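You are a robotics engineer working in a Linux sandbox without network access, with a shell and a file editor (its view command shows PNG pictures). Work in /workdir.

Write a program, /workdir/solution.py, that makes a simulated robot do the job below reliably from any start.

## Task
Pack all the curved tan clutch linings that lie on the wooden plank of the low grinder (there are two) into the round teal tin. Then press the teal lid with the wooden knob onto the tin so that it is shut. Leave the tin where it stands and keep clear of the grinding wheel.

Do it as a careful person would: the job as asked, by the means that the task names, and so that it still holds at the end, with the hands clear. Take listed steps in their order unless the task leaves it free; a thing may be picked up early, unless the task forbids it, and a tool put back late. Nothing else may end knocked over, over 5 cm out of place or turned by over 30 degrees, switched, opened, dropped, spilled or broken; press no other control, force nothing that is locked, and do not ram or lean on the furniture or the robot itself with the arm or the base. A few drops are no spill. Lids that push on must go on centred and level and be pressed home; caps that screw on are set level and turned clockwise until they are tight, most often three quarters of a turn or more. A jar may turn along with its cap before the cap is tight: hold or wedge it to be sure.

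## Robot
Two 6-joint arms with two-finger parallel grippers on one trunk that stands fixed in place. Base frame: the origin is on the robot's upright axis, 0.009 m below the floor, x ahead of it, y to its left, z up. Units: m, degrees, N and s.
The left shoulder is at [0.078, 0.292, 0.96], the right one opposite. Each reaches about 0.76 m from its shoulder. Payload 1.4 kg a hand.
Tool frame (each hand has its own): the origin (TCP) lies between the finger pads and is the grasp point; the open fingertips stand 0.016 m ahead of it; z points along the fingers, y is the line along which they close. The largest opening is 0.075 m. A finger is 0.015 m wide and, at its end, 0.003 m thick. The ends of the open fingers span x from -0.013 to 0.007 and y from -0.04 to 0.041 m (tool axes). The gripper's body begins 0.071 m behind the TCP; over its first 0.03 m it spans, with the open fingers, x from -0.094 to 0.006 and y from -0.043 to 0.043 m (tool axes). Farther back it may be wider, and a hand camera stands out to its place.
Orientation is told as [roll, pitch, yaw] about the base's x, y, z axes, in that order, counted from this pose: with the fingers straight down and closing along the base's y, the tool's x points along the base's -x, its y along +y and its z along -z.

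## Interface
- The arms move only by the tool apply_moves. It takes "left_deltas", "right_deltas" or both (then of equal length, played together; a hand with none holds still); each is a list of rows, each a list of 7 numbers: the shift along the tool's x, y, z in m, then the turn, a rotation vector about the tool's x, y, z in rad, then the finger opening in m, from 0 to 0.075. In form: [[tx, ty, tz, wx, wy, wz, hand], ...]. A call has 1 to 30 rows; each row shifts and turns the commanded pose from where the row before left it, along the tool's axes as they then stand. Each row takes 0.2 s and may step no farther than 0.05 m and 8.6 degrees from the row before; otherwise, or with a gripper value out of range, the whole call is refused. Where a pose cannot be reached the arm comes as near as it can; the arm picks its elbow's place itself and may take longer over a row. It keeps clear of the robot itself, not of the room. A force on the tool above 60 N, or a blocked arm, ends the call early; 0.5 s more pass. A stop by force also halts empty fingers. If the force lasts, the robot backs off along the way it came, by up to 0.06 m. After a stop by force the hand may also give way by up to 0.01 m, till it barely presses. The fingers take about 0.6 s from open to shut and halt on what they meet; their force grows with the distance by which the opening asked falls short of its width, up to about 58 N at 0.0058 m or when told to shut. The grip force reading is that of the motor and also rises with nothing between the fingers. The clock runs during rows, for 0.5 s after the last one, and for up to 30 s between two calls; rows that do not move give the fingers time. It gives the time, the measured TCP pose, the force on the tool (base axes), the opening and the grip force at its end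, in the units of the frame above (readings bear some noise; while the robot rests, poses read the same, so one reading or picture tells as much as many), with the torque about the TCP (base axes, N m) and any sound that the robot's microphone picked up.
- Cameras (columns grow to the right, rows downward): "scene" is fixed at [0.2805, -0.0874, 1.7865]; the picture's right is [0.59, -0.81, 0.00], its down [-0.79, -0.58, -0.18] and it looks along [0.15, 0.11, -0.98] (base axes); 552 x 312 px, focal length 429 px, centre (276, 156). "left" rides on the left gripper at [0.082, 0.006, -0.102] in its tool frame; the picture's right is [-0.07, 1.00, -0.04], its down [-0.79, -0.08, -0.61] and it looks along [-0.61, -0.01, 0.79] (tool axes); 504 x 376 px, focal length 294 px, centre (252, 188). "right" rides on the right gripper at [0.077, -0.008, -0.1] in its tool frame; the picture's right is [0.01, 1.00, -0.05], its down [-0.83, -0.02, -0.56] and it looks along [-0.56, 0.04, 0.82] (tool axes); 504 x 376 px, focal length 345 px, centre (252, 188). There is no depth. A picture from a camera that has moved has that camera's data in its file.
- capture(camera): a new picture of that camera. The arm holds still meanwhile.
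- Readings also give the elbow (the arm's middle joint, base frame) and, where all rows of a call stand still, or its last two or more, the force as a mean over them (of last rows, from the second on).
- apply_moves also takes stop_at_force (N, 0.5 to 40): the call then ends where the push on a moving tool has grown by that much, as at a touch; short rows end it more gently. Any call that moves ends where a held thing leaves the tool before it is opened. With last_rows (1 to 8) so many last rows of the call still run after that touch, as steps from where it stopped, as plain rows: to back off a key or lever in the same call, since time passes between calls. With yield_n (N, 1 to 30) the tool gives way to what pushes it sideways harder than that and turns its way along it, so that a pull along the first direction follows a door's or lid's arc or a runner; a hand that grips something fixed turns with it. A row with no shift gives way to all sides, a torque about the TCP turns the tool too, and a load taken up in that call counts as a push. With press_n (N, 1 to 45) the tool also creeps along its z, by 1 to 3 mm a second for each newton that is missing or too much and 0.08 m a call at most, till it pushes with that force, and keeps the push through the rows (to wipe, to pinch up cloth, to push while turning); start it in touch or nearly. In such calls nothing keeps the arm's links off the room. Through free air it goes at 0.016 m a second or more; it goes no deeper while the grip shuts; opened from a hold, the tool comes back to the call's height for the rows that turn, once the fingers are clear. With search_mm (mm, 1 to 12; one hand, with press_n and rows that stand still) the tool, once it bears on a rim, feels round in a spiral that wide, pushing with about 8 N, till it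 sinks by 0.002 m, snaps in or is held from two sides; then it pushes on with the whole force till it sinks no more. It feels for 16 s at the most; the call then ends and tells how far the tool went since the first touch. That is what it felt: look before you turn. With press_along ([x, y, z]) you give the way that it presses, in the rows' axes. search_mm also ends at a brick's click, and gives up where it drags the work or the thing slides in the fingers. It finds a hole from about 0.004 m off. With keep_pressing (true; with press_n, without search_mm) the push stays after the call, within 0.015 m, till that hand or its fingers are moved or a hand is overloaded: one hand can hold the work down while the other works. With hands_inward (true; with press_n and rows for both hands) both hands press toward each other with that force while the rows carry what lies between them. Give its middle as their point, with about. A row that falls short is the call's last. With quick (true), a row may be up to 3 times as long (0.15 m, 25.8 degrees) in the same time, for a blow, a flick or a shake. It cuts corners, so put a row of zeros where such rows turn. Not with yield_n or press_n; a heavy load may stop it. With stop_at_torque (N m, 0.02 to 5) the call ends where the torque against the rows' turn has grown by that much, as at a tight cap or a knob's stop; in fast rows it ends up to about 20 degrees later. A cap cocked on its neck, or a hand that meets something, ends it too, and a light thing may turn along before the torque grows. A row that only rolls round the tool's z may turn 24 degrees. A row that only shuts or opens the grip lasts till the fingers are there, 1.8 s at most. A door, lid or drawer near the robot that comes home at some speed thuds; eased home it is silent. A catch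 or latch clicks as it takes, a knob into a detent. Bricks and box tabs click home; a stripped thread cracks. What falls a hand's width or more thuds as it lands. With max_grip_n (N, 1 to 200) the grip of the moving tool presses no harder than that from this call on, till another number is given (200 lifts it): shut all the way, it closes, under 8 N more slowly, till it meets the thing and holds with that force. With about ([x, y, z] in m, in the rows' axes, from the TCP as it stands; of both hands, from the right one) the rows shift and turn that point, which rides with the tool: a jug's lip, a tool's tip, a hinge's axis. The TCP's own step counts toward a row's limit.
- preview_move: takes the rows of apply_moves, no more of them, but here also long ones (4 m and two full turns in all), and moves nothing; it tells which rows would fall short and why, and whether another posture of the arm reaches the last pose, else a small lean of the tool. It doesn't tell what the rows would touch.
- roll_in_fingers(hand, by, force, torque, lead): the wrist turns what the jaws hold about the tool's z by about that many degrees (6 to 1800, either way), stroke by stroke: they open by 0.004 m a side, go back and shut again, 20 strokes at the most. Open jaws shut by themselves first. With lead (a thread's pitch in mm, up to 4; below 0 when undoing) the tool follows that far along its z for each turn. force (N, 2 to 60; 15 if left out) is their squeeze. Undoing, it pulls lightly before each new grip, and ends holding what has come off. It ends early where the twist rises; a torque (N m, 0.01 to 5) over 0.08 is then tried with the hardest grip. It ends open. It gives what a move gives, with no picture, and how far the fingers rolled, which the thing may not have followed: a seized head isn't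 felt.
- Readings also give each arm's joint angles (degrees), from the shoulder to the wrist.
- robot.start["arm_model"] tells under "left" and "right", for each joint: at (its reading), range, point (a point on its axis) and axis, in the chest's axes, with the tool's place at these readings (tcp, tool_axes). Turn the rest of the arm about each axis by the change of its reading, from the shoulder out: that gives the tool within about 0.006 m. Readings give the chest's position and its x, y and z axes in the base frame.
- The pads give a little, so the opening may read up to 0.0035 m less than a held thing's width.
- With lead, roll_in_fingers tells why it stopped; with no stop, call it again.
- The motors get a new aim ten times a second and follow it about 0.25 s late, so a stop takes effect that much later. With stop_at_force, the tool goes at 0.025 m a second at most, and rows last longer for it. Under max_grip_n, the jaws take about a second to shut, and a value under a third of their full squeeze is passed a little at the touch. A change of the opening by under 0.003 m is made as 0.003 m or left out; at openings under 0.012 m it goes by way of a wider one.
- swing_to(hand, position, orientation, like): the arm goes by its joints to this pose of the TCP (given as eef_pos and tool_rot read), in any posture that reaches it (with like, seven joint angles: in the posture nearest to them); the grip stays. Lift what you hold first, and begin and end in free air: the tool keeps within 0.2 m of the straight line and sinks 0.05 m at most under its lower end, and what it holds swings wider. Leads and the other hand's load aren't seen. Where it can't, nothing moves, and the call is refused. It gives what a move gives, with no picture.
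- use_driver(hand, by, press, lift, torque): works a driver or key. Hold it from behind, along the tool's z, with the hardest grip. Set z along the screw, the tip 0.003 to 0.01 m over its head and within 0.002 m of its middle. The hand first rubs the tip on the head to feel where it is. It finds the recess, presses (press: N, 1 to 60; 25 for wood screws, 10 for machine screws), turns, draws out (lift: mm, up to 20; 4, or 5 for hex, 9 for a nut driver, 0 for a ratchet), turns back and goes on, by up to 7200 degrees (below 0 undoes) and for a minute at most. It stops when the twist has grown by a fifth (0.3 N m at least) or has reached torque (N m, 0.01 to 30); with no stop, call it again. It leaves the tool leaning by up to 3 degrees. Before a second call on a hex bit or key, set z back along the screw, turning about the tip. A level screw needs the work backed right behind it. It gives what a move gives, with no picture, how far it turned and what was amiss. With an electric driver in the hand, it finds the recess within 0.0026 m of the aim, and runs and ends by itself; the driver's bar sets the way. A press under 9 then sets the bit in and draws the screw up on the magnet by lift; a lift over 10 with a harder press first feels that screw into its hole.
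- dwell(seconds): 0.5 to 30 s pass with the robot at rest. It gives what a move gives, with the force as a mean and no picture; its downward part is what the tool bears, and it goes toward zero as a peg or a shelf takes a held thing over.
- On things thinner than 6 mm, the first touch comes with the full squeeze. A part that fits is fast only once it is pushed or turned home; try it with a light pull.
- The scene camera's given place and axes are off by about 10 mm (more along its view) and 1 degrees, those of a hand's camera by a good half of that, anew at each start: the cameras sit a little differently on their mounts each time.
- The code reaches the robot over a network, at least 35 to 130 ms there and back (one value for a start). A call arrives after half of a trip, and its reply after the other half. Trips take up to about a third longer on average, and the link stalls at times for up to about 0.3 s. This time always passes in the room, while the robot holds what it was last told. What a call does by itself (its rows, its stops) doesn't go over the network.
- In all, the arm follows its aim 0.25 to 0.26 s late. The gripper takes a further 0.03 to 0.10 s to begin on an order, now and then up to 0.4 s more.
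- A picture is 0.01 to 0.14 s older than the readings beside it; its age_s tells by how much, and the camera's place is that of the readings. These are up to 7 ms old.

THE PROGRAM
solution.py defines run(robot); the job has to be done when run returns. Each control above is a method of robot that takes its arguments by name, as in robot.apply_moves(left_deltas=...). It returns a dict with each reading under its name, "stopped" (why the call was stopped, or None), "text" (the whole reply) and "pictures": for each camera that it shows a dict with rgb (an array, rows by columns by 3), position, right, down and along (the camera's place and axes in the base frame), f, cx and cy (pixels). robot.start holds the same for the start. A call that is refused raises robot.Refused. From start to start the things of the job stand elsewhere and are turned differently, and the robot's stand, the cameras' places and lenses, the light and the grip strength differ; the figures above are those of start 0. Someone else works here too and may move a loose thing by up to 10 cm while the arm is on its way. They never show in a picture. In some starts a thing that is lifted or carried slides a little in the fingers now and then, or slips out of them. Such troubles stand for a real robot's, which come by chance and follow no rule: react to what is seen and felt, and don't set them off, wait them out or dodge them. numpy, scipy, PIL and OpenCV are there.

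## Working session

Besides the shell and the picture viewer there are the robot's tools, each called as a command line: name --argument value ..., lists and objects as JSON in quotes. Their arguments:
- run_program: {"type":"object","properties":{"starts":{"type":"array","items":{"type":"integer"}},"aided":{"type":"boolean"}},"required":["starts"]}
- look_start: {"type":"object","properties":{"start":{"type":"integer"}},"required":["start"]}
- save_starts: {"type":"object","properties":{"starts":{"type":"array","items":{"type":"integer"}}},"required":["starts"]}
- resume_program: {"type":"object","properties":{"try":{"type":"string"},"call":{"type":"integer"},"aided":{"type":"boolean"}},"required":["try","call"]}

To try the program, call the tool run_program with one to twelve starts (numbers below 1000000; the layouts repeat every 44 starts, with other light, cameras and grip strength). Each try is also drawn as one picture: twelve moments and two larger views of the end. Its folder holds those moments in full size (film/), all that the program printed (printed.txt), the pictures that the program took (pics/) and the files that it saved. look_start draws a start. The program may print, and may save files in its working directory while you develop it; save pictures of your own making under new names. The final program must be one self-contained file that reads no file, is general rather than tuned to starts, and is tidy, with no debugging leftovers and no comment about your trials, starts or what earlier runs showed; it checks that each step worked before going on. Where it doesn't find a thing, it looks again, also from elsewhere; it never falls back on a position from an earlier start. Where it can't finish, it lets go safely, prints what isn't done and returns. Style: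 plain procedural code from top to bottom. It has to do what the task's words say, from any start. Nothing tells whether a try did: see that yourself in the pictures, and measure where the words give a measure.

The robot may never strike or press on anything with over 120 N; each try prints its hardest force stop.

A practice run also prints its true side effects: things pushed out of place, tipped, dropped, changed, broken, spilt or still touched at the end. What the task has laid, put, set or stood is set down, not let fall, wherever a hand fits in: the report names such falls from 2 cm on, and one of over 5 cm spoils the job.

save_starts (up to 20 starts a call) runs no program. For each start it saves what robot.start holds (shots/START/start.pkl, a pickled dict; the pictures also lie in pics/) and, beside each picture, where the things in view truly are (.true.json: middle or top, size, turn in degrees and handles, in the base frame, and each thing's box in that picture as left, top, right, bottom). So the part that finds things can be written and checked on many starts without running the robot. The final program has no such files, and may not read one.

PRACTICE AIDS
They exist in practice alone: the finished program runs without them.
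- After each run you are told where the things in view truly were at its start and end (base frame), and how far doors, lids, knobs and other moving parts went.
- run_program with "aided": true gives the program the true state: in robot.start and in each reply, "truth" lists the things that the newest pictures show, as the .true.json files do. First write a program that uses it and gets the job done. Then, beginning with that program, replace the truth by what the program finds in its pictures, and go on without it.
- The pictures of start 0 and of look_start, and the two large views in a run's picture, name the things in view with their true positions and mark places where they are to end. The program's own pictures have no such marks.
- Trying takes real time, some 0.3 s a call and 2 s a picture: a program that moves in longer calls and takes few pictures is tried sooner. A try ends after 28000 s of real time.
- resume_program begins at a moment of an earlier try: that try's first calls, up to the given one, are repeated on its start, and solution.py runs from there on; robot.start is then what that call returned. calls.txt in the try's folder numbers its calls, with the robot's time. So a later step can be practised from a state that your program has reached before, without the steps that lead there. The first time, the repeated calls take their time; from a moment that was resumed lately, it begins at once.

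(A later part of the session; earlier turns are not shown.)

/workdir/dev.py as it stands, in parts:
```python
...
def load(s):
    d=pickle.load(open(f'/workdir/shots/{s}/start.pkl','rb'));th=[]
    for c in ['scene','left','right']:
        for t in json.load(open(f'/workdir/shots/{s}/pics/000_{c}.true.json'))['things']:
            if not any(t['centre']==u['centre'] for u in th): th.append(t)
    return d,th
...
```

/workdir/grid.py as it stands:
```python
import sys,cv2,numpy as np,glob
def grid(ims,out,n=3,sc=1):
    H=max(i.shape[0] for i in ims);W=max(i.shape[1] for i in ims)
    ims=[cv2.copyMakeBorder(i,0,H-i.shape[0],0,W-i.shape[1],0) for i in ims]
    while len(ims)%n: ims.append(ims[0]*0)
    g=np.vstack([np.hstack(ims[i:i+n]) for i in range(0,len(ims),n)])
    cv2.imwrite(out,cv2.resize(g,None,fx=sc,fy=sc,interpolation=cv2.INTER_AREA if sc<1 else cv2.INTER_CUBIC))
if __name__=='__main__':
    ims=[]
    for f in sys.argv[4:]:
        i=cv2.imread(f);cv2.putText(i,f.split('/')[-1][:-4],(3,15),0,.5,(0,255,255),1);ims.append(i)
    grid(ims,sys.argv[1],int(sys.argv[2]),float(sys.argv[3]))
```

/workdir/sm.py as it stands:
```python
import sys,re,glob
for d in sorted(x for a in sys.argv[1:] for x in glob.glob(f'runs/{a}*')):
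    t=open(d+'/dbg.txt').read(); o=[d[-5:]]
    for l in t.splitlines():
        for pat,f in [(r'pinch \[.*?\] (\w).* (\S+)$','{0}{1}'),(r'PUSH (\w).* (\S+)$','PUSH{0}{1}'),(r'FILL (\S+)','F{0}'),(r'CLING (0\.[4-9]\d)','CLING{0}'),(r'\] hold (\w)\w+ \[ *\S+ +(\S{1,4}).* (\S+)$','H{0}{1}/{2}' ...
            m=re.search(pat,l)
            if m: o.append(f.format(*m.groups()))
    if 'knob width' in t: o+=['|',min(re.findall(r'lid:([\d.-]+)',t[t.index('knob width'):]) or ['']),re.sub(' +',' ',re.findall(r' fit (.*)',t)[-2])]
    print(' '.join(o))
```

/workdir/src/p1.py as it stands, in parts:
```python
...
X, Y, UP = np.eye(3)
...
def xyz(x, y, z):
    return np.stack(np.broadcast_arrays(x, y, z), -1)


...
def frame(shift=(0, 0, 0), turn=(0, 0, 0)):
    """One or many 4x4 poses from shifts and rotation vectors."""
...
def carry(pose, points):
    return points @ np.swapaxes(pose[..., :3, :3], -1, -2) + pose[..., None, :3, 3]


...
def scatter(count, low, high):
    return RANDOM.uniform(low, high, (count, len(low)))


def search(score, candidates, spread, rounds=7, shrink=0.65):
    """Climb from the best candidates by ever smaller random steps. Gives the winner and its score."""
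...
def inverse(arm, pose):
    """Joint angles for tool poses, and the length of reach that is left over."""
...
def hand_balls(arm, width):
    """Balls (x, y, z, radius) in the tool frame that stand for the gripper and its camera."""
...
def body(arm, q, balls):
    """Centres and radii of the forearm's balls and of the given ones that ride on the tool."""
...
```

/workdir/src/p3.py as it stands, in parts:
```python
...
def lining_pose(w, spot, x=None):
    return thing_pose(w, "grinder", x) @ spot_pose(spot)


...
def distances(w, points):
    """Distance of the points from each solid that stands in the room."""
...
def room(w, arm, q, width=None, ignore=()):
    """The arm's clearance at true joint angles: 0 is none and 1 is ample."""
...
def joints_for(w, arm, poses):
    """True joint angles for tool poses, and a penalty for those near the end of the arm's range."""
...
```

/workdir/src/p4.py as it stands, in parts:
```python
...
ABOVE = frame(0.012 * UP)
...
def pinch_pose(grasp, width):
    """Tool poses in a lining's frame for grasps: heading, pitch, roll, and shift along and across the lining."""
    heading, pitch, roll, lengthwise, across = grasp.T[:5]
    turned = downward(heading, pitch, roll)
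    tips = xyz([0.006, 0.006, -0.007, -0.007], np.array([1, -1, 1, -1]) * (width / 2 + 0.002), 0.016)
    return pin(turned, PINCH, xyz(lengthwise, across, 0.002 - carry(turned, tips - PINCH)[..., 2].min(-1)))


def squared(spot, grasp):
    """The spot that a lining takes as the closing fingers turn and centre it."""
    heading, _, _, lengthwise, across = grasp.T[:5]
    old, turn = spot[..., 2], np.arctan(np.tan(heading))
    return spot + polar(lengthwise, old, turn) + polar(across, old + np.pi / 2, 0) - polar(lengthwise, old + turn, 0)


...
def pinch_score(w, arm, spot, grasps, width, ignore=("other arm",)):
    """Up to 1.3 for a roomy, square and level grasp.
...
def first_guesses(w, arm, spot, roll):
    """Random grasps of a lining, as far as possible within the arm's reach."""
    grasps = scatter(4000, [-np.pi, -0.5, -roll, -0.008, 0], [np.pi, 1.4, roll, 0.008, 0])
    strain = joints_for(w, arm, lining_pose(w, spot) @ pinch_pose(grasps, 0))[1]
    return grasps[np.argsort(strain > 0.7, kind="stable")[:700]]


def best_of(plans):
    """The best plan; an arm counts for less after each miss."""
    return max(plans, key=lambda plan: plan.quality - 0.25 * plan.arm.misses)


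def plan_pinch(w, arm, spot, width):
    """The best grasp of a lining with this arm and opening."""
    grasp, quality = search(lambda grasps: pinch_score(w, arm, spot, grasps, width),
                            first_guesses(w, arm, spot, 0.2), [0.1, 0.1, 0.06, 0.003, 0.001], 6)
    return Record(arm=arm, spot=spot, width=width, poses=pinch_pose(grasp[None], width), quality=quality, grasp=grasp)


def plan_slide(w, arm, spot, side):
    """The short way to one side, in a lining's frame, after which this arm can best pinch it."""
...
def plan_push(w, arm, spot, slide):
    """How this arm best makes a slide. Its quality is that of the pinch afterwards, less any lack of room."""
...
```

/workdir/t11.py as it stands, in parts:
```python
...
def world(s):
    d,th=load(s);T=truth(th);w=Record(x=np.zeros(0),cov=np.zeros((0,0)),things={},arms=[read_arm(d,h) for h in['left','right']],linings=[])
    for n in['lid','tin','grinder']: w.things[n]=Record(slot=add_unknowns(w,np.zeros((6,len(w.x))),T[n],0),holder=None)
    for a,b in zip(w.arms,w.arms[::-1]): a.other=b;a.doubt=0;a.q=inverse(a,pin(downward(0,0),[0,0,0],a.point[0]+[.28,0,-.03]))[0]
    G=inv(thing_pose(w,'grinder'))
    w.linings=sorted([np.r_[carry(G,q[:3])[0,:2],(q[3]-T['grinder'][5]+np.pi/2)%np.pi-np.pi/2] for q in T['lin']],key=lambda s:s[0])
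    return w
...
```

View /workdir/g.png

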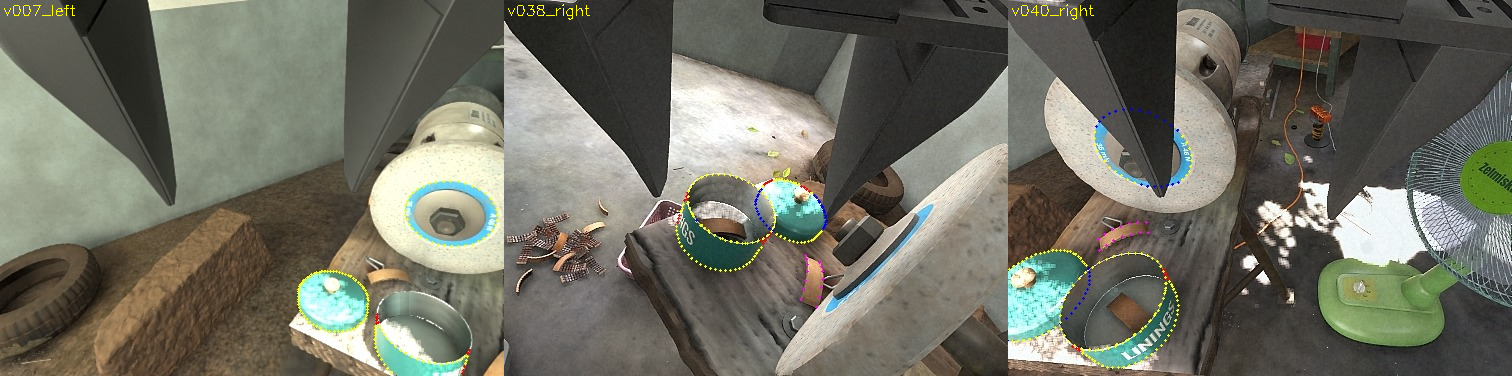

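```bash
cd /workdir && cat t11.py | head -30; cat > t61.py <<'EOF'
from t11 import *
w=world(25);spot=min(w.linings,key=lambda s:abs(s[0]));w.linings=[spot];s0=spot.copy()
if sys.argv[1]=='a':
    print(s0)
    for side in (-1,1):
        for a in w.arms:
            sl=plan_slide(w,a,spot,side);print(side,a.hand,sl.way,round(sl.quality,2),[round(plan_push(w,b,spot,sl).quality-sl.quality,2) for b in w.arms])
for h in ((118,140,170) if sys.argv[1]=='a' else (100,85,70,50)):
    print('heading',h)
    for y in (.03,.05,.07,.09):
        row=[]
        for x in (-.035,-.045,-.055,-.065):
            spot[:]=x,y,np.radians(h);p=best_of(plan_pinch(w,a,spot,wd) for a in w.arms for wd in (.032,.046));row.append(f'{p.arm.hand[0]}{p.quality:5.2f}')
        print(y,*row,flush=True)
EOF
export OMP_NUM_THREADS=1; (python3 t61.py a > a.txt &  python3 t61.py b > b.txt; wait); cat a.txt b.txt
```

```text
from dev import *
def world(s):
    d,th=load(s);T=truth(th);w=Record(x=np.zeros(0),cov=np.zeros((0,0)),things={},arms=[read_arm(d,h) for h in['left','right']],linings=[])
    for n in['lid','tin','grinder']: w.things[n]=Record(slot=add_unknowns(w,np.zeros((6,len(w.x))),T[n],0),holder=None)
    for a,b in zip(w.arms,w.arms[::-1]): a.other=b;a.doubt=0;a.q=inverse(a,pin(downward(0,0),[0,0,0],a.point[0]+[.28,0,-.03]))[0]
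    G=inv(thing_pose(w,'grinder'))
    w.linings=sorted([np.r_[carry(G,q[:3])[0,:2],(q[3]-T['grinder'][5]+np.pi/2)%np.pi-np.pi/2] for q in T['lin']],key=lambda s:s[0])
    return w
if __name__=='__main__':
  for s in STARTS[int(sys.argv[1])::2]:
    w=world(s);row='';t=time.time()
    for spot in w.linings:
        r=[(*plan_pinch(w,a,spot,wd),a,wd) for a in w.arms for wd in(.036,.046,.058)];g,q,a,wd=max(r,key=lambda r:r[1])
        C,rad=body(a,inverse(a,pinch_pose(w,spot,g,wd))[0],hand_balls(a,wd));D={k[:3]:int((v-rad).min()*1000) for k,v in distances(w,C).items()}
        row+=f" | ({spot[0]*1000:4.0f},{spot[1]*1000:4.0f},{np.degrees(spot[2]):4.0f}) {a.hand[0]} {wd} q={q:5.2f} psi{(np.degrees(g[0])+90)%180-90:4.0f} th{np.degrees(g[1]):4.0f} ro{np.degrees(g[2]):4.0f} s{g[3]*1000:3.0f} w{D['gri']:3d} t{D['tin']:3d} l{D['lin']:2d}"
    print(f'{s:2d}',row,round(time.time()-t))
[-0.031   0.0612 -1.0542]
-1 left [ 0.0157 -0.0403  0.    ] -3.2 [np.float64(-10.99), np.float64(-3.05)]
-1 right [ 0.0006 -0.0339  0.    ] -0.7 [np.float64(-11.74), np.float64(-1.79)]
1 left [-0.0029 -0.016   0.    ] -4.1 [np.float64(-10.31), np.float64(-1.12)]
1 right [-0.0003 -0.0217  0.    ] -2.24 [np.float64(-10.62), np.float64(-1.19)]
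heading 118
0.03 r-2.80 r-2.00 r-1.07 r-0.95
0.05 r-2.22 r-1.33 r-0.71 r-0.48
0.07 r-1.36 r-0.89 r-0.51 r-0.22
0.09 r-1.24 r-0.83 r-0.68 r-0.62
heading 140
0.03 l-2.13 l-1.77 r-1.46 r-1.32
0.05 l-2.45 r-1.60 r-1.14 r-0.94
0.07 r-2.63 r-1.70 r-1.14 r-0.85
0.09 r-2.39 r-1.82 r-1.43 r-1.28
heading 170
0.03 l-1.64 l-1.34 l-1.21 l-1.16
0.05 l-1.85 l-1.18 l-0.92 l-1.00
0.07 l-1.53 l-1.20 l-1.03 r-1.00
0.09 r-1.85 l-1.48 l-1.25 r-1.29
heading 100
0.03 r-1.66 r-1.32 r-1.25 r-0.93
0.05 r-1.96 r-1.32 r-0.64 r-0.41
0.07 r-0.94 r-0.43 r-0.14 r-0.07
0.09 r-0.61 r-0.14 r-0.14 r-0.36
heading 85
0.03 r-1.09 r-1.08 r-1.10 r-1.24
0.05 r-1.85 r-1.14 r-0.73 r-0.41
0.07 r-0.85 r-0.25 r-0.01 r 0.00
0.09 r-0.42 r 0.06 r-0.00 r-0.40
heading 70
0.03 r-0.92 r-0.94 r-1.34 r-1.03
0.05 r-1.50 r-0.93 r-0.44 r-0.26
0.07 r-0.84 r-0.31 r 0.04 r 0.08
0.09 r-0.35 r 0.11 r-0.03 r-0.52
heading 50
0.03 r-1.32 r-1.15 r-1.24 r-0.98
0.05 r-1.23 r-0.74 r-0.41 r-0.19
0.07 r-0.83 r-0.29 r 0.01 r 0.02
0.09 r-0.39 r-0.09 r-0.24 r-0.73
```

```bash
cd /workdir && cat > t62.py <<'EOF'
from t11 import *
w=world(25);w.linings=[];a=w.arms[int(sys.argv[1])]
for y in (0,.02,.035,.05,.07,.09,.11):
    row=[]
    for x in (-.015,-.025,-.035,-.045):
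        def P(g): return lining_pose(w,np.array([x,y,0]))@frame(.001*UP)@pinch_pose(g,0)
        def score(g):
            q,st=joints_for(w,a,np.array([P(g),ABOVE@P(g)]));return np.minimum(room(w,a,q,0,['other arm']).min(0),1.5)-np.maximum(st[0]-.6,0)
        g,q=search(score,scatter(3000,[-np.pi,-.8,-.9,0,0],[np.pi,1.4,.9,0,0]),[.15,.15,.1,0,0],8,.75)
        C,rad=body(a,inverse(a,P(g))[0],hand_balls(a,0));D={k[:3]:int((v-rad).min()*1000) for k,v in distances(w,C).items()}
        row.append(f"{q:5.2f} {np.degrees(g[:3]).round().astype(int)} w{D['gri']} t{D['tin']} |")
    print(a.hand[0],y,*row,flush=True)
EOF
export OMP_NUM_THREADS=1; (python3 t62.py 0 > a.txt &  python3 t62.py 1 > b.txt; wait); cat a.txt b.txt
```

```text
l 0 -0.86 [ 79  31 -45] w5 t-11 |  0.19 [ 71  60 -31] w10 t3 |  1.12 [ 76  60 -29] w16 t7 |  1.32 [ 76  63 -23] w19 t9 |
l 0.02 -1.02 [ 72  44 -42] w5 t-12 | -0.23 [ 95  42 -44] w10 t-4 |  0.07 [ 98  45 -42] w14 t-2 |  0.30 [ 90  44 -33] w10 t0 |
l 0.035 -1.47 [ 75  45 -42] w7 t-13 | -0.80 [ 95  31 -44] w10 t-10 | -0.32 [ 57  41 -28] w9 t-4 | -0.03 [ 88  31 -34] w12 t-4 |
l 0.05 -4.32 [101  22 -48] w8 t-13 | -1.50 [ 96  33 -46] w12 t-14 | -0.50 [ 53  48 -21] w9 t-6 | -0.14 [ 99  23 -37] w14 t-3 |
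l 0.07 -5.93 [ 55  53 -27] w15 t-10 | -3.13 [ 59  55 -38] w24 t-18 | -1.33 [ 58  52 -26] w23 t-13 | -0.55 [ 66  43 -29] w29 t-7 |
l 0.09 -7.80 [ 65  49 -36] w26 t-9 | -5.64 [-36  38  44] w5 t-7 | -2.43 [ 72  48 -45] w35 t-12 | -0.79 [-28  44  39] w20 t-8 |
l 0.11 -9.16 [-25  44  42] w13 t-1 | -7.08 [-22  45  40] w17 t-2 | -5.07 [-18  47  36] w23 t-2 | -2.96 [-18  48  45] w30 t-10 |
r 0 -0.83 [ 76  70 -48] w7 t-6 |  0.28 [ 72  72 -23] w10 t13 |  1.38 [ 73  72 -21] w17 t12 |  1.50 [ 74  70 -20] w20 t11 |
r 0.02 -0.76 [ 70  60 -36] w2 t-9 |  0.14 [ 76  64 -33] w9 t-2 |  0.55 [ 78  70 -25] w11 t2 |  0.85 [ 86  64 -28] w14 t4 |
r 0.035 -0.73 [ 76  65 -39] w4 t-10 | -0.08 [124  -4 -37] w8 t-4 |  0.07 [ 65  30 -32] w12 t-3 |  0.36 [120   1 -28] w11 t0 |
r 0.05 -0.51 [ 59  39 -33] w7 t-8 |  0.38 [112   6 -35] w11 t2 |  0.78 [115   6 -33] w13 t4 |  0.92 [113   8 -28] w14 t5 |
r 0.07  0.32 [ 60  43 -31] w12 t0 |  0.47 [ 82  28 -31] w10 t1 |  0.98 [104  16 -31] w14 t6 |  1.32 [105  17 -27] w18 t9 |
r 0.09  0.79 [ 69  44 -35] w14 t3 |  0.97 [ 73  38 -28] w16 t5 |  1.23 [ 78  33 -24] w17 t8 |  1.50 [ 82  31 -20] w19 t12 |
r 0.11  1.04 [ 83  43 -45] w15 t10 |  1.41 [ 79  41 -33] w19 t10 |  1.39 [ 84  37 -26] w17 t10 |  1.32 [ 87  36 -21] w18 t12 |
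```

```bash
cd /workdir && cat > t63.py <<'EOF'
from t11 import *
w=world(25);spot=min(w.linings,key=lambda s:abs(s[0]));w.linings=[spot];a=w.arms[1];spot[2]+=np.pi
k=float(sys.argv[1])
for wd in (.028,.032,.038,.046):
    def score(g):
        P=lining_pose(w,spot)@pinch_pose(g,wd);q,st=joints_for(w,a,np.array([P,ABOVE@P]))
        return k*pinch_score(w,a,spot,g,wd)+(1-k)*(np.minimum(room(w,a,q,wd,['other arm']).min(0),1)-np.maximum(st[0]-.6,0))
    g,q=search(score,first_guesses(w,a,spot,.5),[.1,.1,.06,.004,.001],12,.8)
    P=lining_pose(w,spot)@pinch_pose(g,wd)
    C,rad=body(a,inverse(a,P)[0],hand_balls(a,wd));D={k[:3]:round(float((v-rad).min()*1000),1) for k,v in distances(w,C).items()}
    tips=xyz([0.006, 0.006, -0.007, -0.007], np.array([1, -1, 1, -1]) * .01, 0.016)
    print(k,wd,f"{q:5.2f}",np.degrees(g[:3]).round(),(g[3:]*1000).round(),D,pinch_score(w,a,spot,g[None],wd).round(2),(carry(pinch_pose(g,wd),tips)[:,2]*1000).round(),squared(spot,g))
EOF
export OMP_NUM_THREADS=1; (python3 t63.py .3 > a.txt &  python3 t63.py .1 > b.txt; wait); python3 t63.py 1; cat a.txt b.txt
```

```text
1.0 0.028 -1.82 [-42.  45. -13.] [19.  2.] {'gri': 5.7, 'pla': 2.3, 'lid': 13.9, 'tin': 0.7, 'lin': -0.3} [-1.82] [ 3.  8. 12. 17.] [-0.0459  0.0583  1.3511]
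1.0 0.032 -1.92 [-45.  45. -12.] [21.  1.] {'gri': 7.1, 'pla': 2.3, 'lid': 10.6, 'tin': 1.1, 'lin': 0.2} [-1.92] [ 4.  8. 13. 17.] [-0.0479  0.0587  1.3039]
1.0 0.038 -2.20 [-41.  43. -11.] [24.  3.] {'gri': 6.0, 'pla': 2.3, 'lid': 4.6, 'tin': -0.7, 'lin': 1.3} [-2.2] [ 4.  8. 13. 17.] [-0.05    0.0572  1.3733]
1.0 0.046 -2.66 [-40.  46. -10.] [21.  4.] {'gri': 1.5, 'pla': 2.3, 'lid': 4.2, 'tin': -4.0, 'lin': 3.2} [-2.66] [ 5.  8. 14. 17.] [-0.0486  0.0569  1.3924]
0.3 0.028 -0.29 [-44.  38. -15.] [27. -1.] {'gri': 12.5, 'pla': 2.2, 'lid': 7.4, 'tin': 6.5, 'lin': 1.5} [-2.21] [ 4.  9. 11. 16.] [-0.0502  0.0588  1.3237]
0.3 0.032 -0.28 [-43.  36. -16.] [27. -1.] {'gri': 12.7, 'pla': 2.2, 'lid': 5.3, 'tin': 7.0, 'lin': 3.0} [-2.41] [ 4. 10. 12. 17.] [-0.05    0.0588  1.3351]
0.3 0.038 -0.49 [-42.  43. -13.] [28.  1.] {'gri': 10.4, 'pla': 2.3, 'lid': 2.2, 'tin': 1.5, 'lin': 3.1} [-2.4] [ 4.  9. 13. 18.] [-0.0517  0.0576  1.3593]
0.3 0.046 -0.92 [-47.  47. -14.] [26.  2.] {'gri': 8.6, 'pla': 2.3, 'lid': 0.6, 'tin': -1.2, 'lin': 5.0} [-3.3] [ 6. 10. 15. 20.] [-0.0536  0.0578  1.2651]
0.1 0.028  0.22 [-34.  31. -19.] [30.  0.] {'gri': 14.1, 'pla': 2.2, 'lid': 3.4, 'tin': 7.8, 'lin': 2.3} [-2.86] [ 4. 11. 10. 17.] [-0.0479  0.0573  1.4999]
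0.1 0.032  0.35 [-43.  36. -17.] [28. -1.] {'gri': 14.0, 'pla': 2.2, 'lid': 4.6, 'tin': 7.3, 'lin': 3.8} [-2.69] [ 4. 10. 12. 17.] [-0.0502  0.059   1.3344]
0.1 0.038  0.17 [-44.  35. -18.] [26.  0.] {'gri': 12.5, 'pla': 2.2, 'lid': 3.0, 'tin': 6.1, 'lin': 4.6} [-3.51] [ 5. 12. 13. 19.] [-0.05    0.0586  1.3214]
0.1 0.046 -0.16 [-46.  39. -17.] [26.  2.] {'gri': 10.8, 'pla': 2.2, 'lid': 0.4, 'tin': 3.7, 'lin': 6.3} [-4.69] [ 6. 12. 14. 20.] [-0.0533  0.0578  1.2844]
```

```bash
cd /workdir && d=runs/056_start17626; grep -A22 'knob width' $d/dbg.txt | grep -v glide | cut -c1-150; python3 grid.py g.png 3 1 $d/v079_right.jpg $d/v08[0-4]*.jpg
```

```text
[68 t=152] knob width 0.0203
[69 t=153] route 1 1 enough 2.0 got 2.0 ends 2.6 3.6
[70 t=159] route 1 1 enough 2.0 got 2.6 ends 9.7 3.0
[72 t=164] look left ['lid'] hand shift [-0.  -0.3  0.2] lid:0.75/58/0.40
[73 t=164] look right ['lid', 'tin'] hand shift [0.1 0.8 0.6] tin:0.59/64/0.23 lid:0.49/58/0.32
[73 t=164]   fit [-4.6  2.4 30.3] tilt [-4.8  3.4]
[75 t=165] look left ['lid', 'tin'] hand shift [ 0.4 -0.6  0.9] tin:0.90/30/0.26 lid:0.74/59/0.45
[76 t=165] look right ['lid', 'tin'] hand shift [-0.2 -0.1  0. ] tin:0.60/63/0.36 lid:0.53/61/0.38
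[76 t=165]   fit [-4.5  1.8 13.7] tilt [-5.1  3.5]
[76 t=165] STROKE
[78 t=168] look left ['grinder', 'lid'] hand shift [-0.7 -1.6 -0.2] grinder:1.00/17/0.26 lid:0.72/43/0.33
[79 t=168] look right ['tin'] hand shift [-0.  -0.1  0.1] tin:0.66/34/0.24 lid:0.15/48/1.18 lid:0.14/48/1.07
[79 t=168] route 1 1 enough 2.0 got 2.7 ends 2.7 3.9
[81 t=174] look left ['grinder', 'lid'] hand shift [ 0.2 -0.6  0. ] grinder:1.00/17/0.18 lid:0.86/42/0.39
[82 t=174] look right ['lid', 'tin'] hand shift [ 0.7 -0.1  1.9] tin:0.91/35/0.16 lid:0.36/54/0.79
[82 t=174]   fit [ -1.9  -0.6 -10.2] tilt [-2.5  1.3]
[82 t=174]   fit [ -1.9  -0.6 -10.2] tilt [-2.5  1.3]
[83 t=177] press 5 moved [-2.2  0.9 -4.2] F [1.5, -0.1, 2.6]
[84 t=180] HEARD snap
```

View /workdir/g.png

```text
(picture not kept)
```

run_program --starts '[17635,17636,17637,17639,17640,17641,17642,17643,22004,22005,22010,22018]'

```text
start 17635: the program ran to its end; ended at 247 s after 119 calls; force stops 0; side effects: none; picture: runs/057_start17635/film.png
truly, at the start (base frame, m): clutch lining middle [0.461, -0.162, 0.562], turned -85.0 degrees; packing tin middle [0.47, -0.053, 0.58], turned -95.0 degrees; clutch lining middle [0.4, -0.086, 0.562], turned -74.0 degrees; low grinder wheel middle [0.602, -0.341, 0.68], turned to -0.0 degrees (shut 0.0, open 360.0); low grinder switch middle [0.555, -0.378, 0.592], turned to -12.0 degrees (shut -12.0, open 12.0); lid middle [0.583, -0.022, 0.577], turned -95.0 degrees
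truly, at the end (base frame, m): packing tin middle [0.47, -0.052, 0.58], turned -95.0 degrees; low grinder wheel middle [0.602, -0.341, 0.68], turned to -0.0 degrees (shut 0.0, open 360.0); low grinder switch middle [0.555, -0.378, 0.592], turned to -12.0 degrees (shut -12.0, open 12.0); lid middle [0.47, -0.052, 0.613], turned -96.0 degrees
truly, parts that move: low grinder wheel turns from 0 (shut) to 360 (open) degrees: -0 at the start, -0 to -0 on the way, -0 at the end; low grinder switch turns from -12 (shut) to 12 (open) degrees: -12 at the start, -12 to -12 on the way, -12 at the end; fan rotor turns from 0 (shut) to 360 (open) degrees: 0 at the start, 0 to 0 on the way, 0 at the end
Both linings are in the tin and its lid is pressed home.

start 17636: the program ran to its end; ended at 203 s after 94 calls; force stops 0; side effects: none; picture: runs/057_start17636/film.png
truly, at the start (base frame, m): clutch lining middle [0.498, -0.057, 0.564], turned 0.0 degrees; packing tin middle [0.471, 0.018, 0.583], turned -93.0 degrees; clutch lining middle [0.404, -0.028, 0.564], turned -79.0 degrees; low grinder wheel middle [0.614, -0.264, 0.683], turned to -0.0 degrees (shut 0.0, open 360.0); lid middle [0.583, 0.053, 0.579], turned -93.0 degrees
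truly, at the end (base frame, m): packing tin middle [0.469, 0.02, 0.583], turned -93.0 degrees; low grinder wheel middle [0.614, -0.264, 0.683], turned to -0.0 degrees (shut 0.0, open 360.0); low grinder switch middle [0.568, -0.303, 0.595], turned to -12.0 degrees (shut -12.0, open 12.0); lid middle [0.469, 0.02, 0.616], turned -94.0 degrees; fan rotor middle [0.103, -0.443, 0.543], turned to 0.0 degrees (shut 0.0, open 360.0)
truly, parts that move: low grinder wheel turns from 0 (shut) to 360 (open) degrees: -0 at the start, -0 to -0 on the way, -0 at the end; fan rotor turns from 0 (shut) to 360 (open) degrees: 0 at the start, 0 to 0 on the way, 0 at the end; low grinder switch turns from -12 (shut) to 12 (open) degrees: -12 at the start, -12 to -12 on the way, -12 at the end
Both linings are in the tin and its lid is pressed home.

start 17637: the program ran to its end; ended at 195 s after 96 calls; force stops 0; side effects: none; picture: runs/057_start17637/film.png
truly, at the start (base frame, m): clutch lining middle [0.532, -0.097, 0.553], turned -173.0 degrees; packing tin middle [0.531, 0.005, 0.572], turned -95.0 degrees; clutch lining middle [0.469, -0.039, 0.553], turned -70.0 degrees; low grinder wheel middle [0.663, -0.284, 0.672], turned to -0.0 degrees (shut 0.0, open 360.0); lid middle [0.644, 0.035, 0.568], turned -95.0 degrees
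truly, at the end (base frame, m): packing tin middle [0.53, 0.005, 0.572], turned -95.0 degrees; low grinder wheel middle [0.663, -0.284, 0.672], turned to -0.0 degrees (shut 0.0, open 360.0); low grinder switch middle [0.615, -0.32, 0.584], turned to -12.0 degrees (shut -12.0, open 12.0); fan rotor middle [0.145, -0.442, 0.532], turned to 0.0 degrees (shut 0.0, open 360.0); lid middle [0.53, 0.005, 0.605], turned -96.0 degrees
truly, parts that move: low grinder wheel turns from 0 (shut) to 360 (open) degrees: -0 at the start, -0 to -0 on the way, -0 at the end; fan rotor turns from 0 (shut) to 360 (open) degrees: 0 at the start, 0 to 0 on the way, 0 at the end; low grinder switch turns from -12 (shut) to 12 (open) degrees: -12 at the start, -12 to -12 on the way, -12 at the end
Both linings are in the tin and its lid is pressed home.

start 17639: the program ran to its end; ended at 247 s after 111 calls; force stops 0; side effects: none; picture: runs/057_start17639/film.png
truly, at the start (base frame, m): clutch lining middle [0.48, -0.143, 0.564], turned 97.0 degrees; packing tin middle [0.483, -0.037, 0.582], turned -91.0 degrees; clutch lining middle [0.419, -0.096, 0.564], turned -82.0 degrees; low grinder wheel middle [0.634, -0.316, 0.682], turned to -0.0 degrees (shut 0.0, open 360.0); lid middle [0.593, 0.001, 0.579], turned -91.0 degrees; low grinder switch middle [0.589, -0.356, 0.594], turned to -12.0 degrees (shut -12.0, open 12.0)
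truly, at the end (base frame, m): packing tin middle [0.482, -0.037, 0.582], turned -91.0 degrees; low grinder wheel middle [0.634, -0.316, 0.682], turned to -0.0 degrees (shut 0.0, open 360.0); low grinder switch middle [0.589, -0.356, 0.594], turned to -12.0 degrees (shut -12.0, open 12.0); lid middle [0.482, -0.037, 0.615], turned -90.0 degrees
truly, parts that move: low grinder wheel turns from 0 (shut) to 360 (open) degrees: -0 at the start, -0 to -0 on the way, -0 at the end; low grinder switch turns from -12 (shut) to 12 (open) degrees: -12 at the start, -12 to -12 on the way, -12 at the end; fan rotor turns from 0 (shut) to 360 (open) degrees: 0 at the start, 0 to 0 on the way, 0 at the end
Both linings are in the tin and its lid is pressed home.

start 17640: the program ran to its end; ended at 196 s after 90 calls; force stops 0; side effects: none; picture: runs/057_start17640/film.png
truly, at the start (base frame, m): clutch lining middle [0.485, -0.041, 0.562], turned -14.0 degrees; packing tin middle [0.466, 0.048, 0.58], turned -91.0 degrees; clutch lining middle [0.408, -0.013, 0.562], turned -78.0 degrees; low grinder wheel middle [0.617, -0.231, 0.68], turned to -0.0 degrees (shut 0.0, open 360.0); lid middle [0.577, 0.086, 0.577], turned -91.0 degrees
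truly, at the end (base frame, m): packing tin middle [0.467, 0.049, 0.58], turned -91.0 degrees; low grinder wheel middle [0.617, -0.231, 0.68], turned to -0.0 degrees (shut 0.0, open 360.0); low grinder switch middle [0.572, -0.271, 0.593], turned to -12.0 degrees (shut -12.0, open 12.0); lid middle [0.467, 0.049, 0.613], turned -91.0 degrees; fan rotor middle [0.111, -0.423, 0.541], turned to 0.0 degrees (shut 0.0, open 360.0)
truly, parts that move: low grinder wheel turns from 0 (shut) to 360 (open) degrees: -0 at the start, -0 to -0 on the way, -0 at the end; fan rotor turns from 0 (shut) to 360 (open) degrees: 0 at the start, 0 to 0 on the way, 0 at the end; low grinder switch turns from -12 (shut) to 12 (open) degrees: -12 at the start, -12 to -12 on the way, -12 at the end
Both linings are in the tin and its lid is pressed home.

start 17641: the program ran to its end; ended at 189 s after 89 calls; force stops 0; side effects: none; picture: runs/057_start17641/film.png
truly, at the start (base frame, m): clutch lining middle [0.552, -0.072, 0.565], turned -157.0 degrees; packing tin middle [0.544, 0.014, 0.584], turned -89.0 degrees; clutch lining middle [0.482, -0.027, 0.565], turned -69.0 degrees; low grinder wheel middle [0.703, -0.261, 0.684], turned to -0.0 degrees (shut 0.0, open 360.0); lid middle [0.653, 0.055, 0.581], turned -89.0 degrees
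truly, at the end (base frame, m): packing tin middle [0.543, 0.014, 0.584], turned -89.0 degrees; low grinder wheel middle [0.703, -0.261, 0.684], turned to -0.0 degrees (shut 0.0, open 360.0); fan rotor middle [0.203, -0.468, 0.544], turned to 0.0 degrees (shut 0.0, open 360.0); low grinder switch middle [0.659, -0.302, 0.596], turned to -12.0 degrees (shut -12.0, open 12.0); lid middle [0.543, 0.014, 0.617], turned -90.0 degrees
truly, parts that move: low grinder wheel turns from 0 (shut) to 360 (open) degrees: -0 at the start, -0 to -0 on the way, -0 at the end; fan rotor turns from 0 (shut) to 360 (open) degrees: 0 at the start, 0 to 0 on the way, 0 at the end; low grinder switch turns from -12 (shut) to 12 (open) degrees: -12 at the start, -12 to -12 on the way, -12 at the end
Both linings are in the tin and its lid is pressed home.

start 17642: the program ran to its end; ended at 202 s after 95 calls; force stops 0; side effects: none; picture: runs/057_start17642/film.png
truly, at the start (base frame, m): clutch lining middle [0.543, -0.092, 0.557], turned -47.0 degrees; packing tin middle [0.549, 0.003, 0.576], turned -91.0 degrees; clutch lining middle [0.486, -0.036, 0.557], turned -71.0 degrees; low grinder wheel middle [0.702, -0.274, 0.676], turned to -0.0 degrees (shut 0.0, open 360.0); lid middle [0.659, 0.042, 0.573], turned -91.0 degrees
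truly, at the end (base frame, m): packing tin middle [0.547, 0.004, 0.576], turned -91.0 degrees; low grinder wheel middle [0.702, -0.274, 0.676], turned to -0.0 degrees (shut 0.0, open 360.0); low grinder switch middle [0.657, -0.315, 0.588], turned to -12.0 degrees (shut -12.0, open 12.0); lid middle [0.547, 0.004, 0.609], turned -94.0 degrees
truly, parts that move: low grinder wheel turns from 0 (shut) to 360 (open) degrees: -0 at the start, -0 to -0 on the way, -0 at the end; low grinder switch turns from -12 (shut) to 12 (open) degrees: -12 at the start, -12 to -12 on the way, -12 at the end; fan rotor turns from 0 (shut) to 360 (open) degrees: 0 at the start, 0 to 0 on the way, 0 at the end
Both linings are in the tin and its lid is pressed home.

start 17643: the program ran to its end; ended at 207 s after 101 calls; force stops 0; side effects: none; picture: runs/057_start17643/film.png
truly, at the start (base frame, m): clutch lining middle [0.496, -0.075, 0.556], turned -40.0 degrees; packing tin middle [0.493, 0.036, 0.575], turned -93.0 degrees; clutch lining middle [0.428, -0.011, 0.556], turned -76.0 degrees; low grinder wheel middle [0.633, -0.248, 0.675], turned to -0.0 degrees (shut 0.0, open 360.0); lid middle [0.605, 0.07, 0.572], turned -93.0 degrees
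truly, at the end (base frame, m): packing tin middle [0.492, 0.037, 0.575], turned -93.0 degrees; low grinder wheel middle [0.633, -0.248, 0.675], turned to -0.0 degrees (shut 0.0, open 360.0); low grinder switch middle [0.587, -0.286, 0.587], turned to -12.0 degrees (shut -12.0, open 12.0); lid middle [0.492, 0.037, 0.608], turned -93.0 degrees; fan rotor middle [0.121, -0.422, 0.535], turned to 0.0 degrees (shut 0.0, open 360.0)
truly, parts that move: low grinder wheel turns from 0 (shut) to 360 (open) degrees: -0 at the start, -0 to -0 on the way, -0 at the end; fan rotor turns from 0 (shut) to 360 (open) degrees: 0 at the start, 0 to 0 on the way, 0 at the end; low grinder switch turns from -12 (shut) to 12 (open) degrees: -12 at the start, -12 to -12 on the way, -12 at the end
Both linings are in the tin and its lid is pressed home.

start 22004: the program ran to its end; ended at 199 s after 93 calls; force stops 0; side effects: none; picture: runs/057_start22004/film.png
truly, at the start (base frame, m): clutch lining middle [0.535, -0.154, 0.554], turned 105.0 degrees; packing tin middle [0.558, -0.04, 0.573], turned -96.0 degrees; clutch lining middle [0.48, -0.071, 0.554], turned -86.0 degrees; low grinder wheel middle [0.685, -0.331, 0.673], turned to -0.0 degrees (shut 0.0, open 360.0); lid middle [0.671, -0.012, 0.57], turned -96.0 degrees
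truly, at the end (base frame, m): packing tin middle [0.559, -0.041, 0.573], turned -95.0 degrees; low grinder wheel middle [0.685, -0.331, 0.673], turned to -0.0 degrees (shut 0.0, open 360.0); low grinder switch middle [0.637, -0.367, 0.585], turned to -12.0 degrees (shut -12.0, open 12.0); fan rotor middle [0.165, -0.481, 0.533], turned to 0.0 degrees (shut 0.0, open 360.0); lid middle [0.559, -0.041, 0.606], turned -103.0 degrees
truly, parts that move: low grinder wheel turns from 0 (shut) to 360 (open) degrees: -0 at the start, -0 to -0 on the way, -0 at the end; low grinder switch turns from -12 (shut) to 12 (open) degrees: -12 at the start, -12 to -12 on the way, -12 at the end; fan rotor turns from 0 (shut) to 360 (open) degrees: 0 at the start, 0 to 0 on the way, 0 at the end
Both linings are in the tin and its lid is pressed home.

start 22005: the program ran to its end; ended at 201 s after 96 calls; force stops 0; side effects: none; picture: runs/057_start22005/film.png
truly, at the start (base frame, m): clutch lining middle [0.551, -0.124, 0.566], turned -23.0 degrees; packing tin middle [0.551, -0.031, 0.584], turned -92.0 degrees; clutch lining middle [0.482, -0.064, 0.566], turned -71.0 degrees; low grinder wheel middle [0.699, -0.311, 0.684], turned to -0.0 degrees (shut 0.0, open 360.0); low grinder switch middle [0.654, -0.351, 0.596], turned to -12.0 degrees (shut -12.0, open 12.0); lid middle [0.662, 0.006, 0.581], turned -92.0 degrees
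truly, at the end (base frame, m): packing tin middle [0.552, -0.032, 0.584], turned -91.0 degrees; low grinder wheel middle [0.699, -0.311, 0.684], turned to -0.0 degrees (shut 0.0, open 360.0); low grinder switch middle [0.654, -0.351, 0.596], turned to -12.0 degrees (shut -12.0, open 12.0); lid middle [0.552, -0.032, 0.617], turned -93.0 degrees
truly, parts that move: low grinder wheel turns from 0 (shut) to 360 (open) degrees: -0 at the start, -0 to -0 on the way, -0 at the end; low grinder switch turns from -12 (shut) to 12 (open) degrees: -12 at the start, -12 to -12 on the way, -12 at the end; fan rotor turns from 0 (shut) to 360 (open) degrees: 0 at the start, 0 to 0 on the way, 0 at the end
Both linings are in the tin and its lid is pressed home.

start 22010: the program ran to its end; ended at 254 s after 124 calls; force stops 0; side effects: none; picture: runs/057_start22010/film.png
truly, at the start (base frame, m): clutch lining middle [0.518, -0.16, 0.551], turned 89.0 degrees; packing tin middle [0.536, -0.047, 0.569], turned -97.0 degrees; clutch lining middle [0.472, -0.096, 0.551], turned -76.0 degrees; low grinder wheel middle [0.658, -0.339, 0.669], turned to -0.0 degrees (shut 0.0, open 360.0); lid middle [0.65, -0.02, 0.566], turned -97.0 degrees; low grinder switch middle [0.609, -0.375, 0.582], turned to -12.0 degrees (shut -12.0, open 12.0)
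truly, at the end (base frame, m): packing tin middle [0.54, -0.051, 0.569], turned -96.0 degrees; low grinder wheel middle [0.658, -0.339, 0.669], turned to -0.0 degrees (shut 0.0, open 360.0); low grinder switch middle [0.609, -0.375, 0.582], turned to -12.0 degrees (shut -12.0, open 12.0); lid middle [0.54, -0.051, 0.602], turned -100.0 degrees; fan rotor middle [0.135, -0.48, 0.529], turned to 0.0 degrees (shut 0.0, open 360.0)
truly, parts that move: low grinder wheel turns from 0 (shut) to 360 (open) degrees: -0 at the start, -0 to -0 on the way, -0 at the end; low grinder switch turns from -12 (shut) to 12 (open) degrees: -12 at the start, -12 to -12 on the way, -12 at the end; fan rotor turns from 0 (shut) to 360 (open) degrees: 0 at the start, 0 to 0 on the way, 0 at the end
Both linings are in the tin and its lid is pressed home.

start 22018: the program did not end by itself; ended at 46 s after 23 calls; force stops 0; side effects: plank lining is still touched; picture: runs/057_start22018/film.png
truly, at the start (base frame, m): clutch lining middle [0.541, -0.161, 0.55], turned -92.0 degrees; packing tin middle [0.545, -0.05, 0.569], turned -95.0 degrees; clutch lining middle [0.479, -0.085, 0.55], turned -75.0 degrees; low grinder wheel middle [0.677, -0.338, 0.669], turned to -0.0 degrees (shut 0.0, open 360.0); lid middle [0.657, -0.019, 0.566], turned -95.0 degrees
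truly, at the end (base frame, m): clutch lining middle [0.541, -0.161, 0.55], turned -92.0 degrees; packing tin middle [0.545, -0.05, 0.569], turned -95.0 degrees; clutch lining middle [0.477, -0.085, 0.55], turned -75.0 degrees; lid middle [0.657, -0.019, 0.566], turned -95.0 degrees; low grinder wheel middle [0.677, -0.338, 0.669], turned to -0.0 degrees (shut 0.0, open 360.0)
truly, parts that move: low grinder wheel turns from 0 (shut) to 360 (open) degrees: -0 at the start, -0 to -0 on the way, -0 at the end; fan rotor turns from 0 (shut) to 360 (open) degrees: 0 at the start, 0 to 0 on the way, 0 at the end; low grinder switch turns from -12 (shut) to 12 (open) degrees: -12 at the start, -12 to -12 on the way, -12 at the end
```

```bash
cd /workdir && python3 sm.py 057
```

```text
17635 l0.87 F0.22 l0.03 PUSHr0.67 l0.40 F0.26 Hl1.06/1.32 S snap | 0.36 [-1.6 -2.3 -7.2] tilt [0.2 0.1]
17636 r0.83 F0.22 r0.43 F0.32 Hl0.79/1.54 S snap | 0.52 [ 1.3 0.9 -9.8] tilt [-0.4 0.2]
17637 r0.80 F0.23 r0.88 F0.26 Hl0.90/1.19 S snap | 0.66 [-0.2 -0.6 -9.8] tilt [0. 0.3]
17639 r0.81 F0.20 r0.16 PUSHr0.80 r0.54 F0.31 Hl0.95/1.37 S snap | 0.35 [ 0.1 -0.4 -7.2] tilt [-0.2 0.9]
17640 r0.83 F0.23 l0.78 F0.26 Hl0.54/1.79 S snap | 0.49 [ 0.7 -0.4 -11.3] tilt [-2.7 1.6]
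17641 r0.69 F0.23 r1.09 F0.36 Hl0.97/1.26 S snap | 0.19 [ 0.2 -0.2 -11.6] tilt [-2.6 1.8]
17642 l0.67 F0.12 r0.56 F0.33 Hl0.95/1.18 S snap | 0.46 [ 0.5 -0.6 -8.7] tilt [-0.9 1.1]
17643 r1.01 F0.23 r0.79 F0.37 Hl0.77/1.54 S snap | 0.68 [ -0.4 -0.7 -11.4] tilt [-0.1 0.1]
22004 r0.86 F0.22 r0.50 F0.25 Hl1.12/-2.26 S snap | 0.64 [ 1.6 1.3 -12.9] tilt [ 1.2 -0.6]
22005 l0.86 F0.23 r1.01 F0.38 Hl1.06/1.03 S snap | 0.35 [ 0.6 0. -7.4] tilt [-2.1 1.7]
22010 r0.98 F0.22 r-0.19 PUSHr0.24 r0.10 F0.29 Hl1.06/0.64 S S snap | 0.11 [ 0.7 -0. -5.8] tilt [-1.3 1. ]
22018 r0.70
```

```bash
cd /workdir; d=runs/057_start22018; ls -la $d; cat $d/printed.txt; tail -5 $d/calls.txt; tail -12 $d/dbg.txt | cut -c1-170; echo; grep -A32 '\] hold' runs/057_start22004/dbg.txt | cut -c1-150; free -m
```

```text
total 1904
drwxr-xr-x   4 agent agent    4096 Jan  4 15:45 .
drwxr-xr-x 288 agent agent   12288 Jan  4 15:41 ..
-rw-r--r--   1 agent agent     450 Jan  1  1970 calls.txt
-rw-r--r--   1 agent agent    1974 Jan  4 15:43 dbg.txt
drwxr-xr-x   2 agent agent    4096 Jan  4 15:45 film
-rw-r--r--   1 agent agent 1481647 Jan  1  1970 film.png
drwxr-xr-x   2 agent agent    4096 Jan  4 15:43 pics
-rw-r--r--   1 agent agent       0 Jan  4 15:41 printed.txt
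-rw-r--r--   1 agent agent   76948 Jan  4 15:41 solution.py
-rw-r--r--   1 agent agent   50770 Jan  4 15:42 v007_left.jpg
-rw-r--r--   1 agent agent   49842 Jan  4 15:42 v009_left.jpg
-rw-r--r--   1 agent agent   49831 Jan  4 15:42 v012_right.jpg
-rw-r--r--   1 agent agent   47635 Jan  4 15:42 v014_right.jpg
-rw-r--r--   1 agent agent   48694 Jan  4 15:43 v017_right.jpg
-rw-r--r--   1 agent agent   46885 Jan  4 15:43 v019_right.jpg
-rw-r--r--   1 agent agent   45644 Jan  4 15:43 v021_right.jpg
19 40.8 s capture
20 43.0 s apply_moves
21 43.0 s capture
22 44.3 s apply_moves
23 46.1 s apply_moves
[17 t=39] look right ['tin'] hand shift [3.7 0.3 1.7] tin:0.91/58/0.19 rim:0.44/27/0.39
[17 t=39] close look 0.54 of 0.60 off 1.4 odd 0.5
[17 t=39] route 1 1 enough 2.0 got 2.6 ends 5.9 2.6
[19 t=41] look right ['tin'] hand shift [-0.5  1.3 -1.7] tin:0.84/61/0.22 rim:0.74/27/0.31
[19 t=41] close look 0.68 of 0.75 off 0.9 odd 0.4
[19 t=41] route 1 4 enough 2.0 got 2.6 ends 2.8 1.0
[21 t=43] look right ['tin'] hand shift [ 0.4  0.2 -0.4] tin:0.85/40/0.15 rim:0.45/22/0.56
[21 t=43] close look 0.92 of 1.00 off 0.2 odd 0.1
[21 t=43]   glide [  1.   -0.9 -12.3] 0.4
[22 t=44]   glide [ 1.2  0.1 -0.3] 0.4
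[23 t=46] width 0.0195
[23 t=46] lay [-0.0776  0.6154  0.0375 -0.0032  0.002   0.0293] 1.42

[61 t=135] hold left [-0.4572  1.1295 -0.0221  0.0086 -0.1192 -0.0002] -2.26
[61 t=135]   fit [113.5  28.6 -49.9] tilt [0. 0.]
[61 t=135]   fit [113.5  28.6 -49.9] tilt [0. 0.]
[61 t=135] route 1 1 enough 2.0 got 4.9 ends 4.9 9.8
[64 t=149] route 1 1 enough 2.0 got 5.7 ends 10.0 5.7
[66 t=155] look left ['lid'] hand shift [2.  2.  3.3] lid:0.79/24/0.36
[66 t=155] route 1 2 enough 2.0 got 3.1 ends 6.1 2.5
[68 t=156] look left ['lid'] hand shift [1.5 4.3 0.8] lid:0.76/48/0.54
[68 t=156]   glide [ -6.4   0.7 -31.9] 0.6
[69 t=158]   glide [ 0.1 -1.6  0.1] 0.4
[70 t=158] look left ['lid', 'tin'] hand shift [0.3 0.9 0.3] tin:0.91/16/0.18 lid:0.44/65/0.33
[70 t=158]   glide [-0.9 -1.9 -0.2] 0.3
[71 t=159]   glide [-0.9 -0.4  0.1] 0.9
[72 t=160] knob width 0.0205
[72 t=160]   glide [ 0.  0. 20.] 0.0
[73 t=162]   glide [ 2.  -0.6  4.3] 0.6
[73 t=162] route 3 1 enough 2.0 got 2.1 ends 2.3 3.6
[74 t=167] route 1 1 enough 2.0 got 3.8 ends 9.7 3.8
[76 t=171] look left ['grinder', 'lid', 'tin'] hand shift [-0.5  0.3 -1. ] grinder:1.00/21/0.20 tin:0.88/28/0.23 lid:0.79/56/0.28
[77 t=171] look right ['lid', 'tin'] hand shift [1.5 0.3 1. ] tin:0.71/64/0.33 lid:0.77/61/0.22
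[77 t=171]   fit [-10.7   4.4  30.8] tilt [-4.1  2.8]
[77 t=171]   glide [  5.2  -0.7 -18. ] 0.8
[78 t=173]   glide [ 0.2  0.4 -0.7] 0.1
[79 t=173] look left ['lid', 'tin'] hand shift [-0.3 -1.1  0.7] tin:0.89/32/0.23 lid:0.85/60/0.29
[80 t=173] look right ['lid', 'tin'] hand shift [-0.1  0.1  0.1] tin:0.71/64/0.37 lid:0.77/61/0.22
[80 t=173]   fit [-6.   0.5 14.9] tilt [-5.   3.5]
[80 t=173] STROKE
[82 t=176] look left ['lid'] hand shift [-0.  0. -0.] lid:0.70/43/0.36
[83 t=176] look right ['lid', 'tin'] hand shift [-0.1 -0.5  0.2] tin:0.82/33/0.19 lid:0.64/48/0.23
[83 t=176]   fit [  1.6   1.3 -12.9] tilt [ 1.2 -0.6]
[83 t=176]   fit [  1.6   1.3 -12.9] tilt [ 1.2 -0.6]
[84 t=179] press 5 moved [-1.2  1.1 -2.4] F [2.1, -1.1, 1.0]
[85 t=181] HEARD snap
               total        used        free      shared  buff/cache   available
Mem:            3984         399        2950          13         881        3585
Swap:              0           0           0
```

```bash
cd /workdir && cat > t64.py <<'EOF'
# peak memory by function in a replay
import sys,pickle,tracemalloc,resource
run=sys.argv[1]
L=pickle.load(open(run+'/log.pkl','rb'));G={'__name__':'sol'};r0=resource.getrusage(0).ru_maxrss//1024
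exec(compile(open(run+'/solution.py').read(),'s','exec'),G);print('log',r0,'imports',resource.getrusage(0).ru_maxrss//1024)
print('pictures in log',sum(len(o.get('pictures') or {}) for n,k,o in L))
class Fake:
    start=L[0][2];Refused=KeyError;i=0
    def __getattr__(s,n):
        def f(**k):
            s.i+=1;c,p=tracemalloc.get_traced_memory();tracemalloc.reset_peak()
            if p>7e7: print(s.i,c>>20,p>>20,sys._getframe(3).f_code.co_name,sys._getframe(4).f_code.co_name,resource.getrusage(0).ru_maxrss//1024)
            G['LOG'].append(L[s.i]);return L[s.i][2]
        return f
G['debug']=lambda *a:None;G['debug_track']=lambda **k:None
tracemalloc.start();G['real_run'](Fake());print(resource.getrusage(0).ru_maxrss//1024)
EOF
OMP_NUM_THREADS=1 python3 t64.py runs/057_start17636
```

```text
log 47 imports 98
pictures in log 35
27 29 900 travel lay_in_tin 1044
50 7 682 travel lay_in_tin 1044
57 7 641 travel tin_fill 1044
60 0 634 travel rest 1044
74 0 667 travel seat_lid 1044
Both linings are in the tin and its lid is pressed home.
94 0 634 travel rest 1044
1044
```

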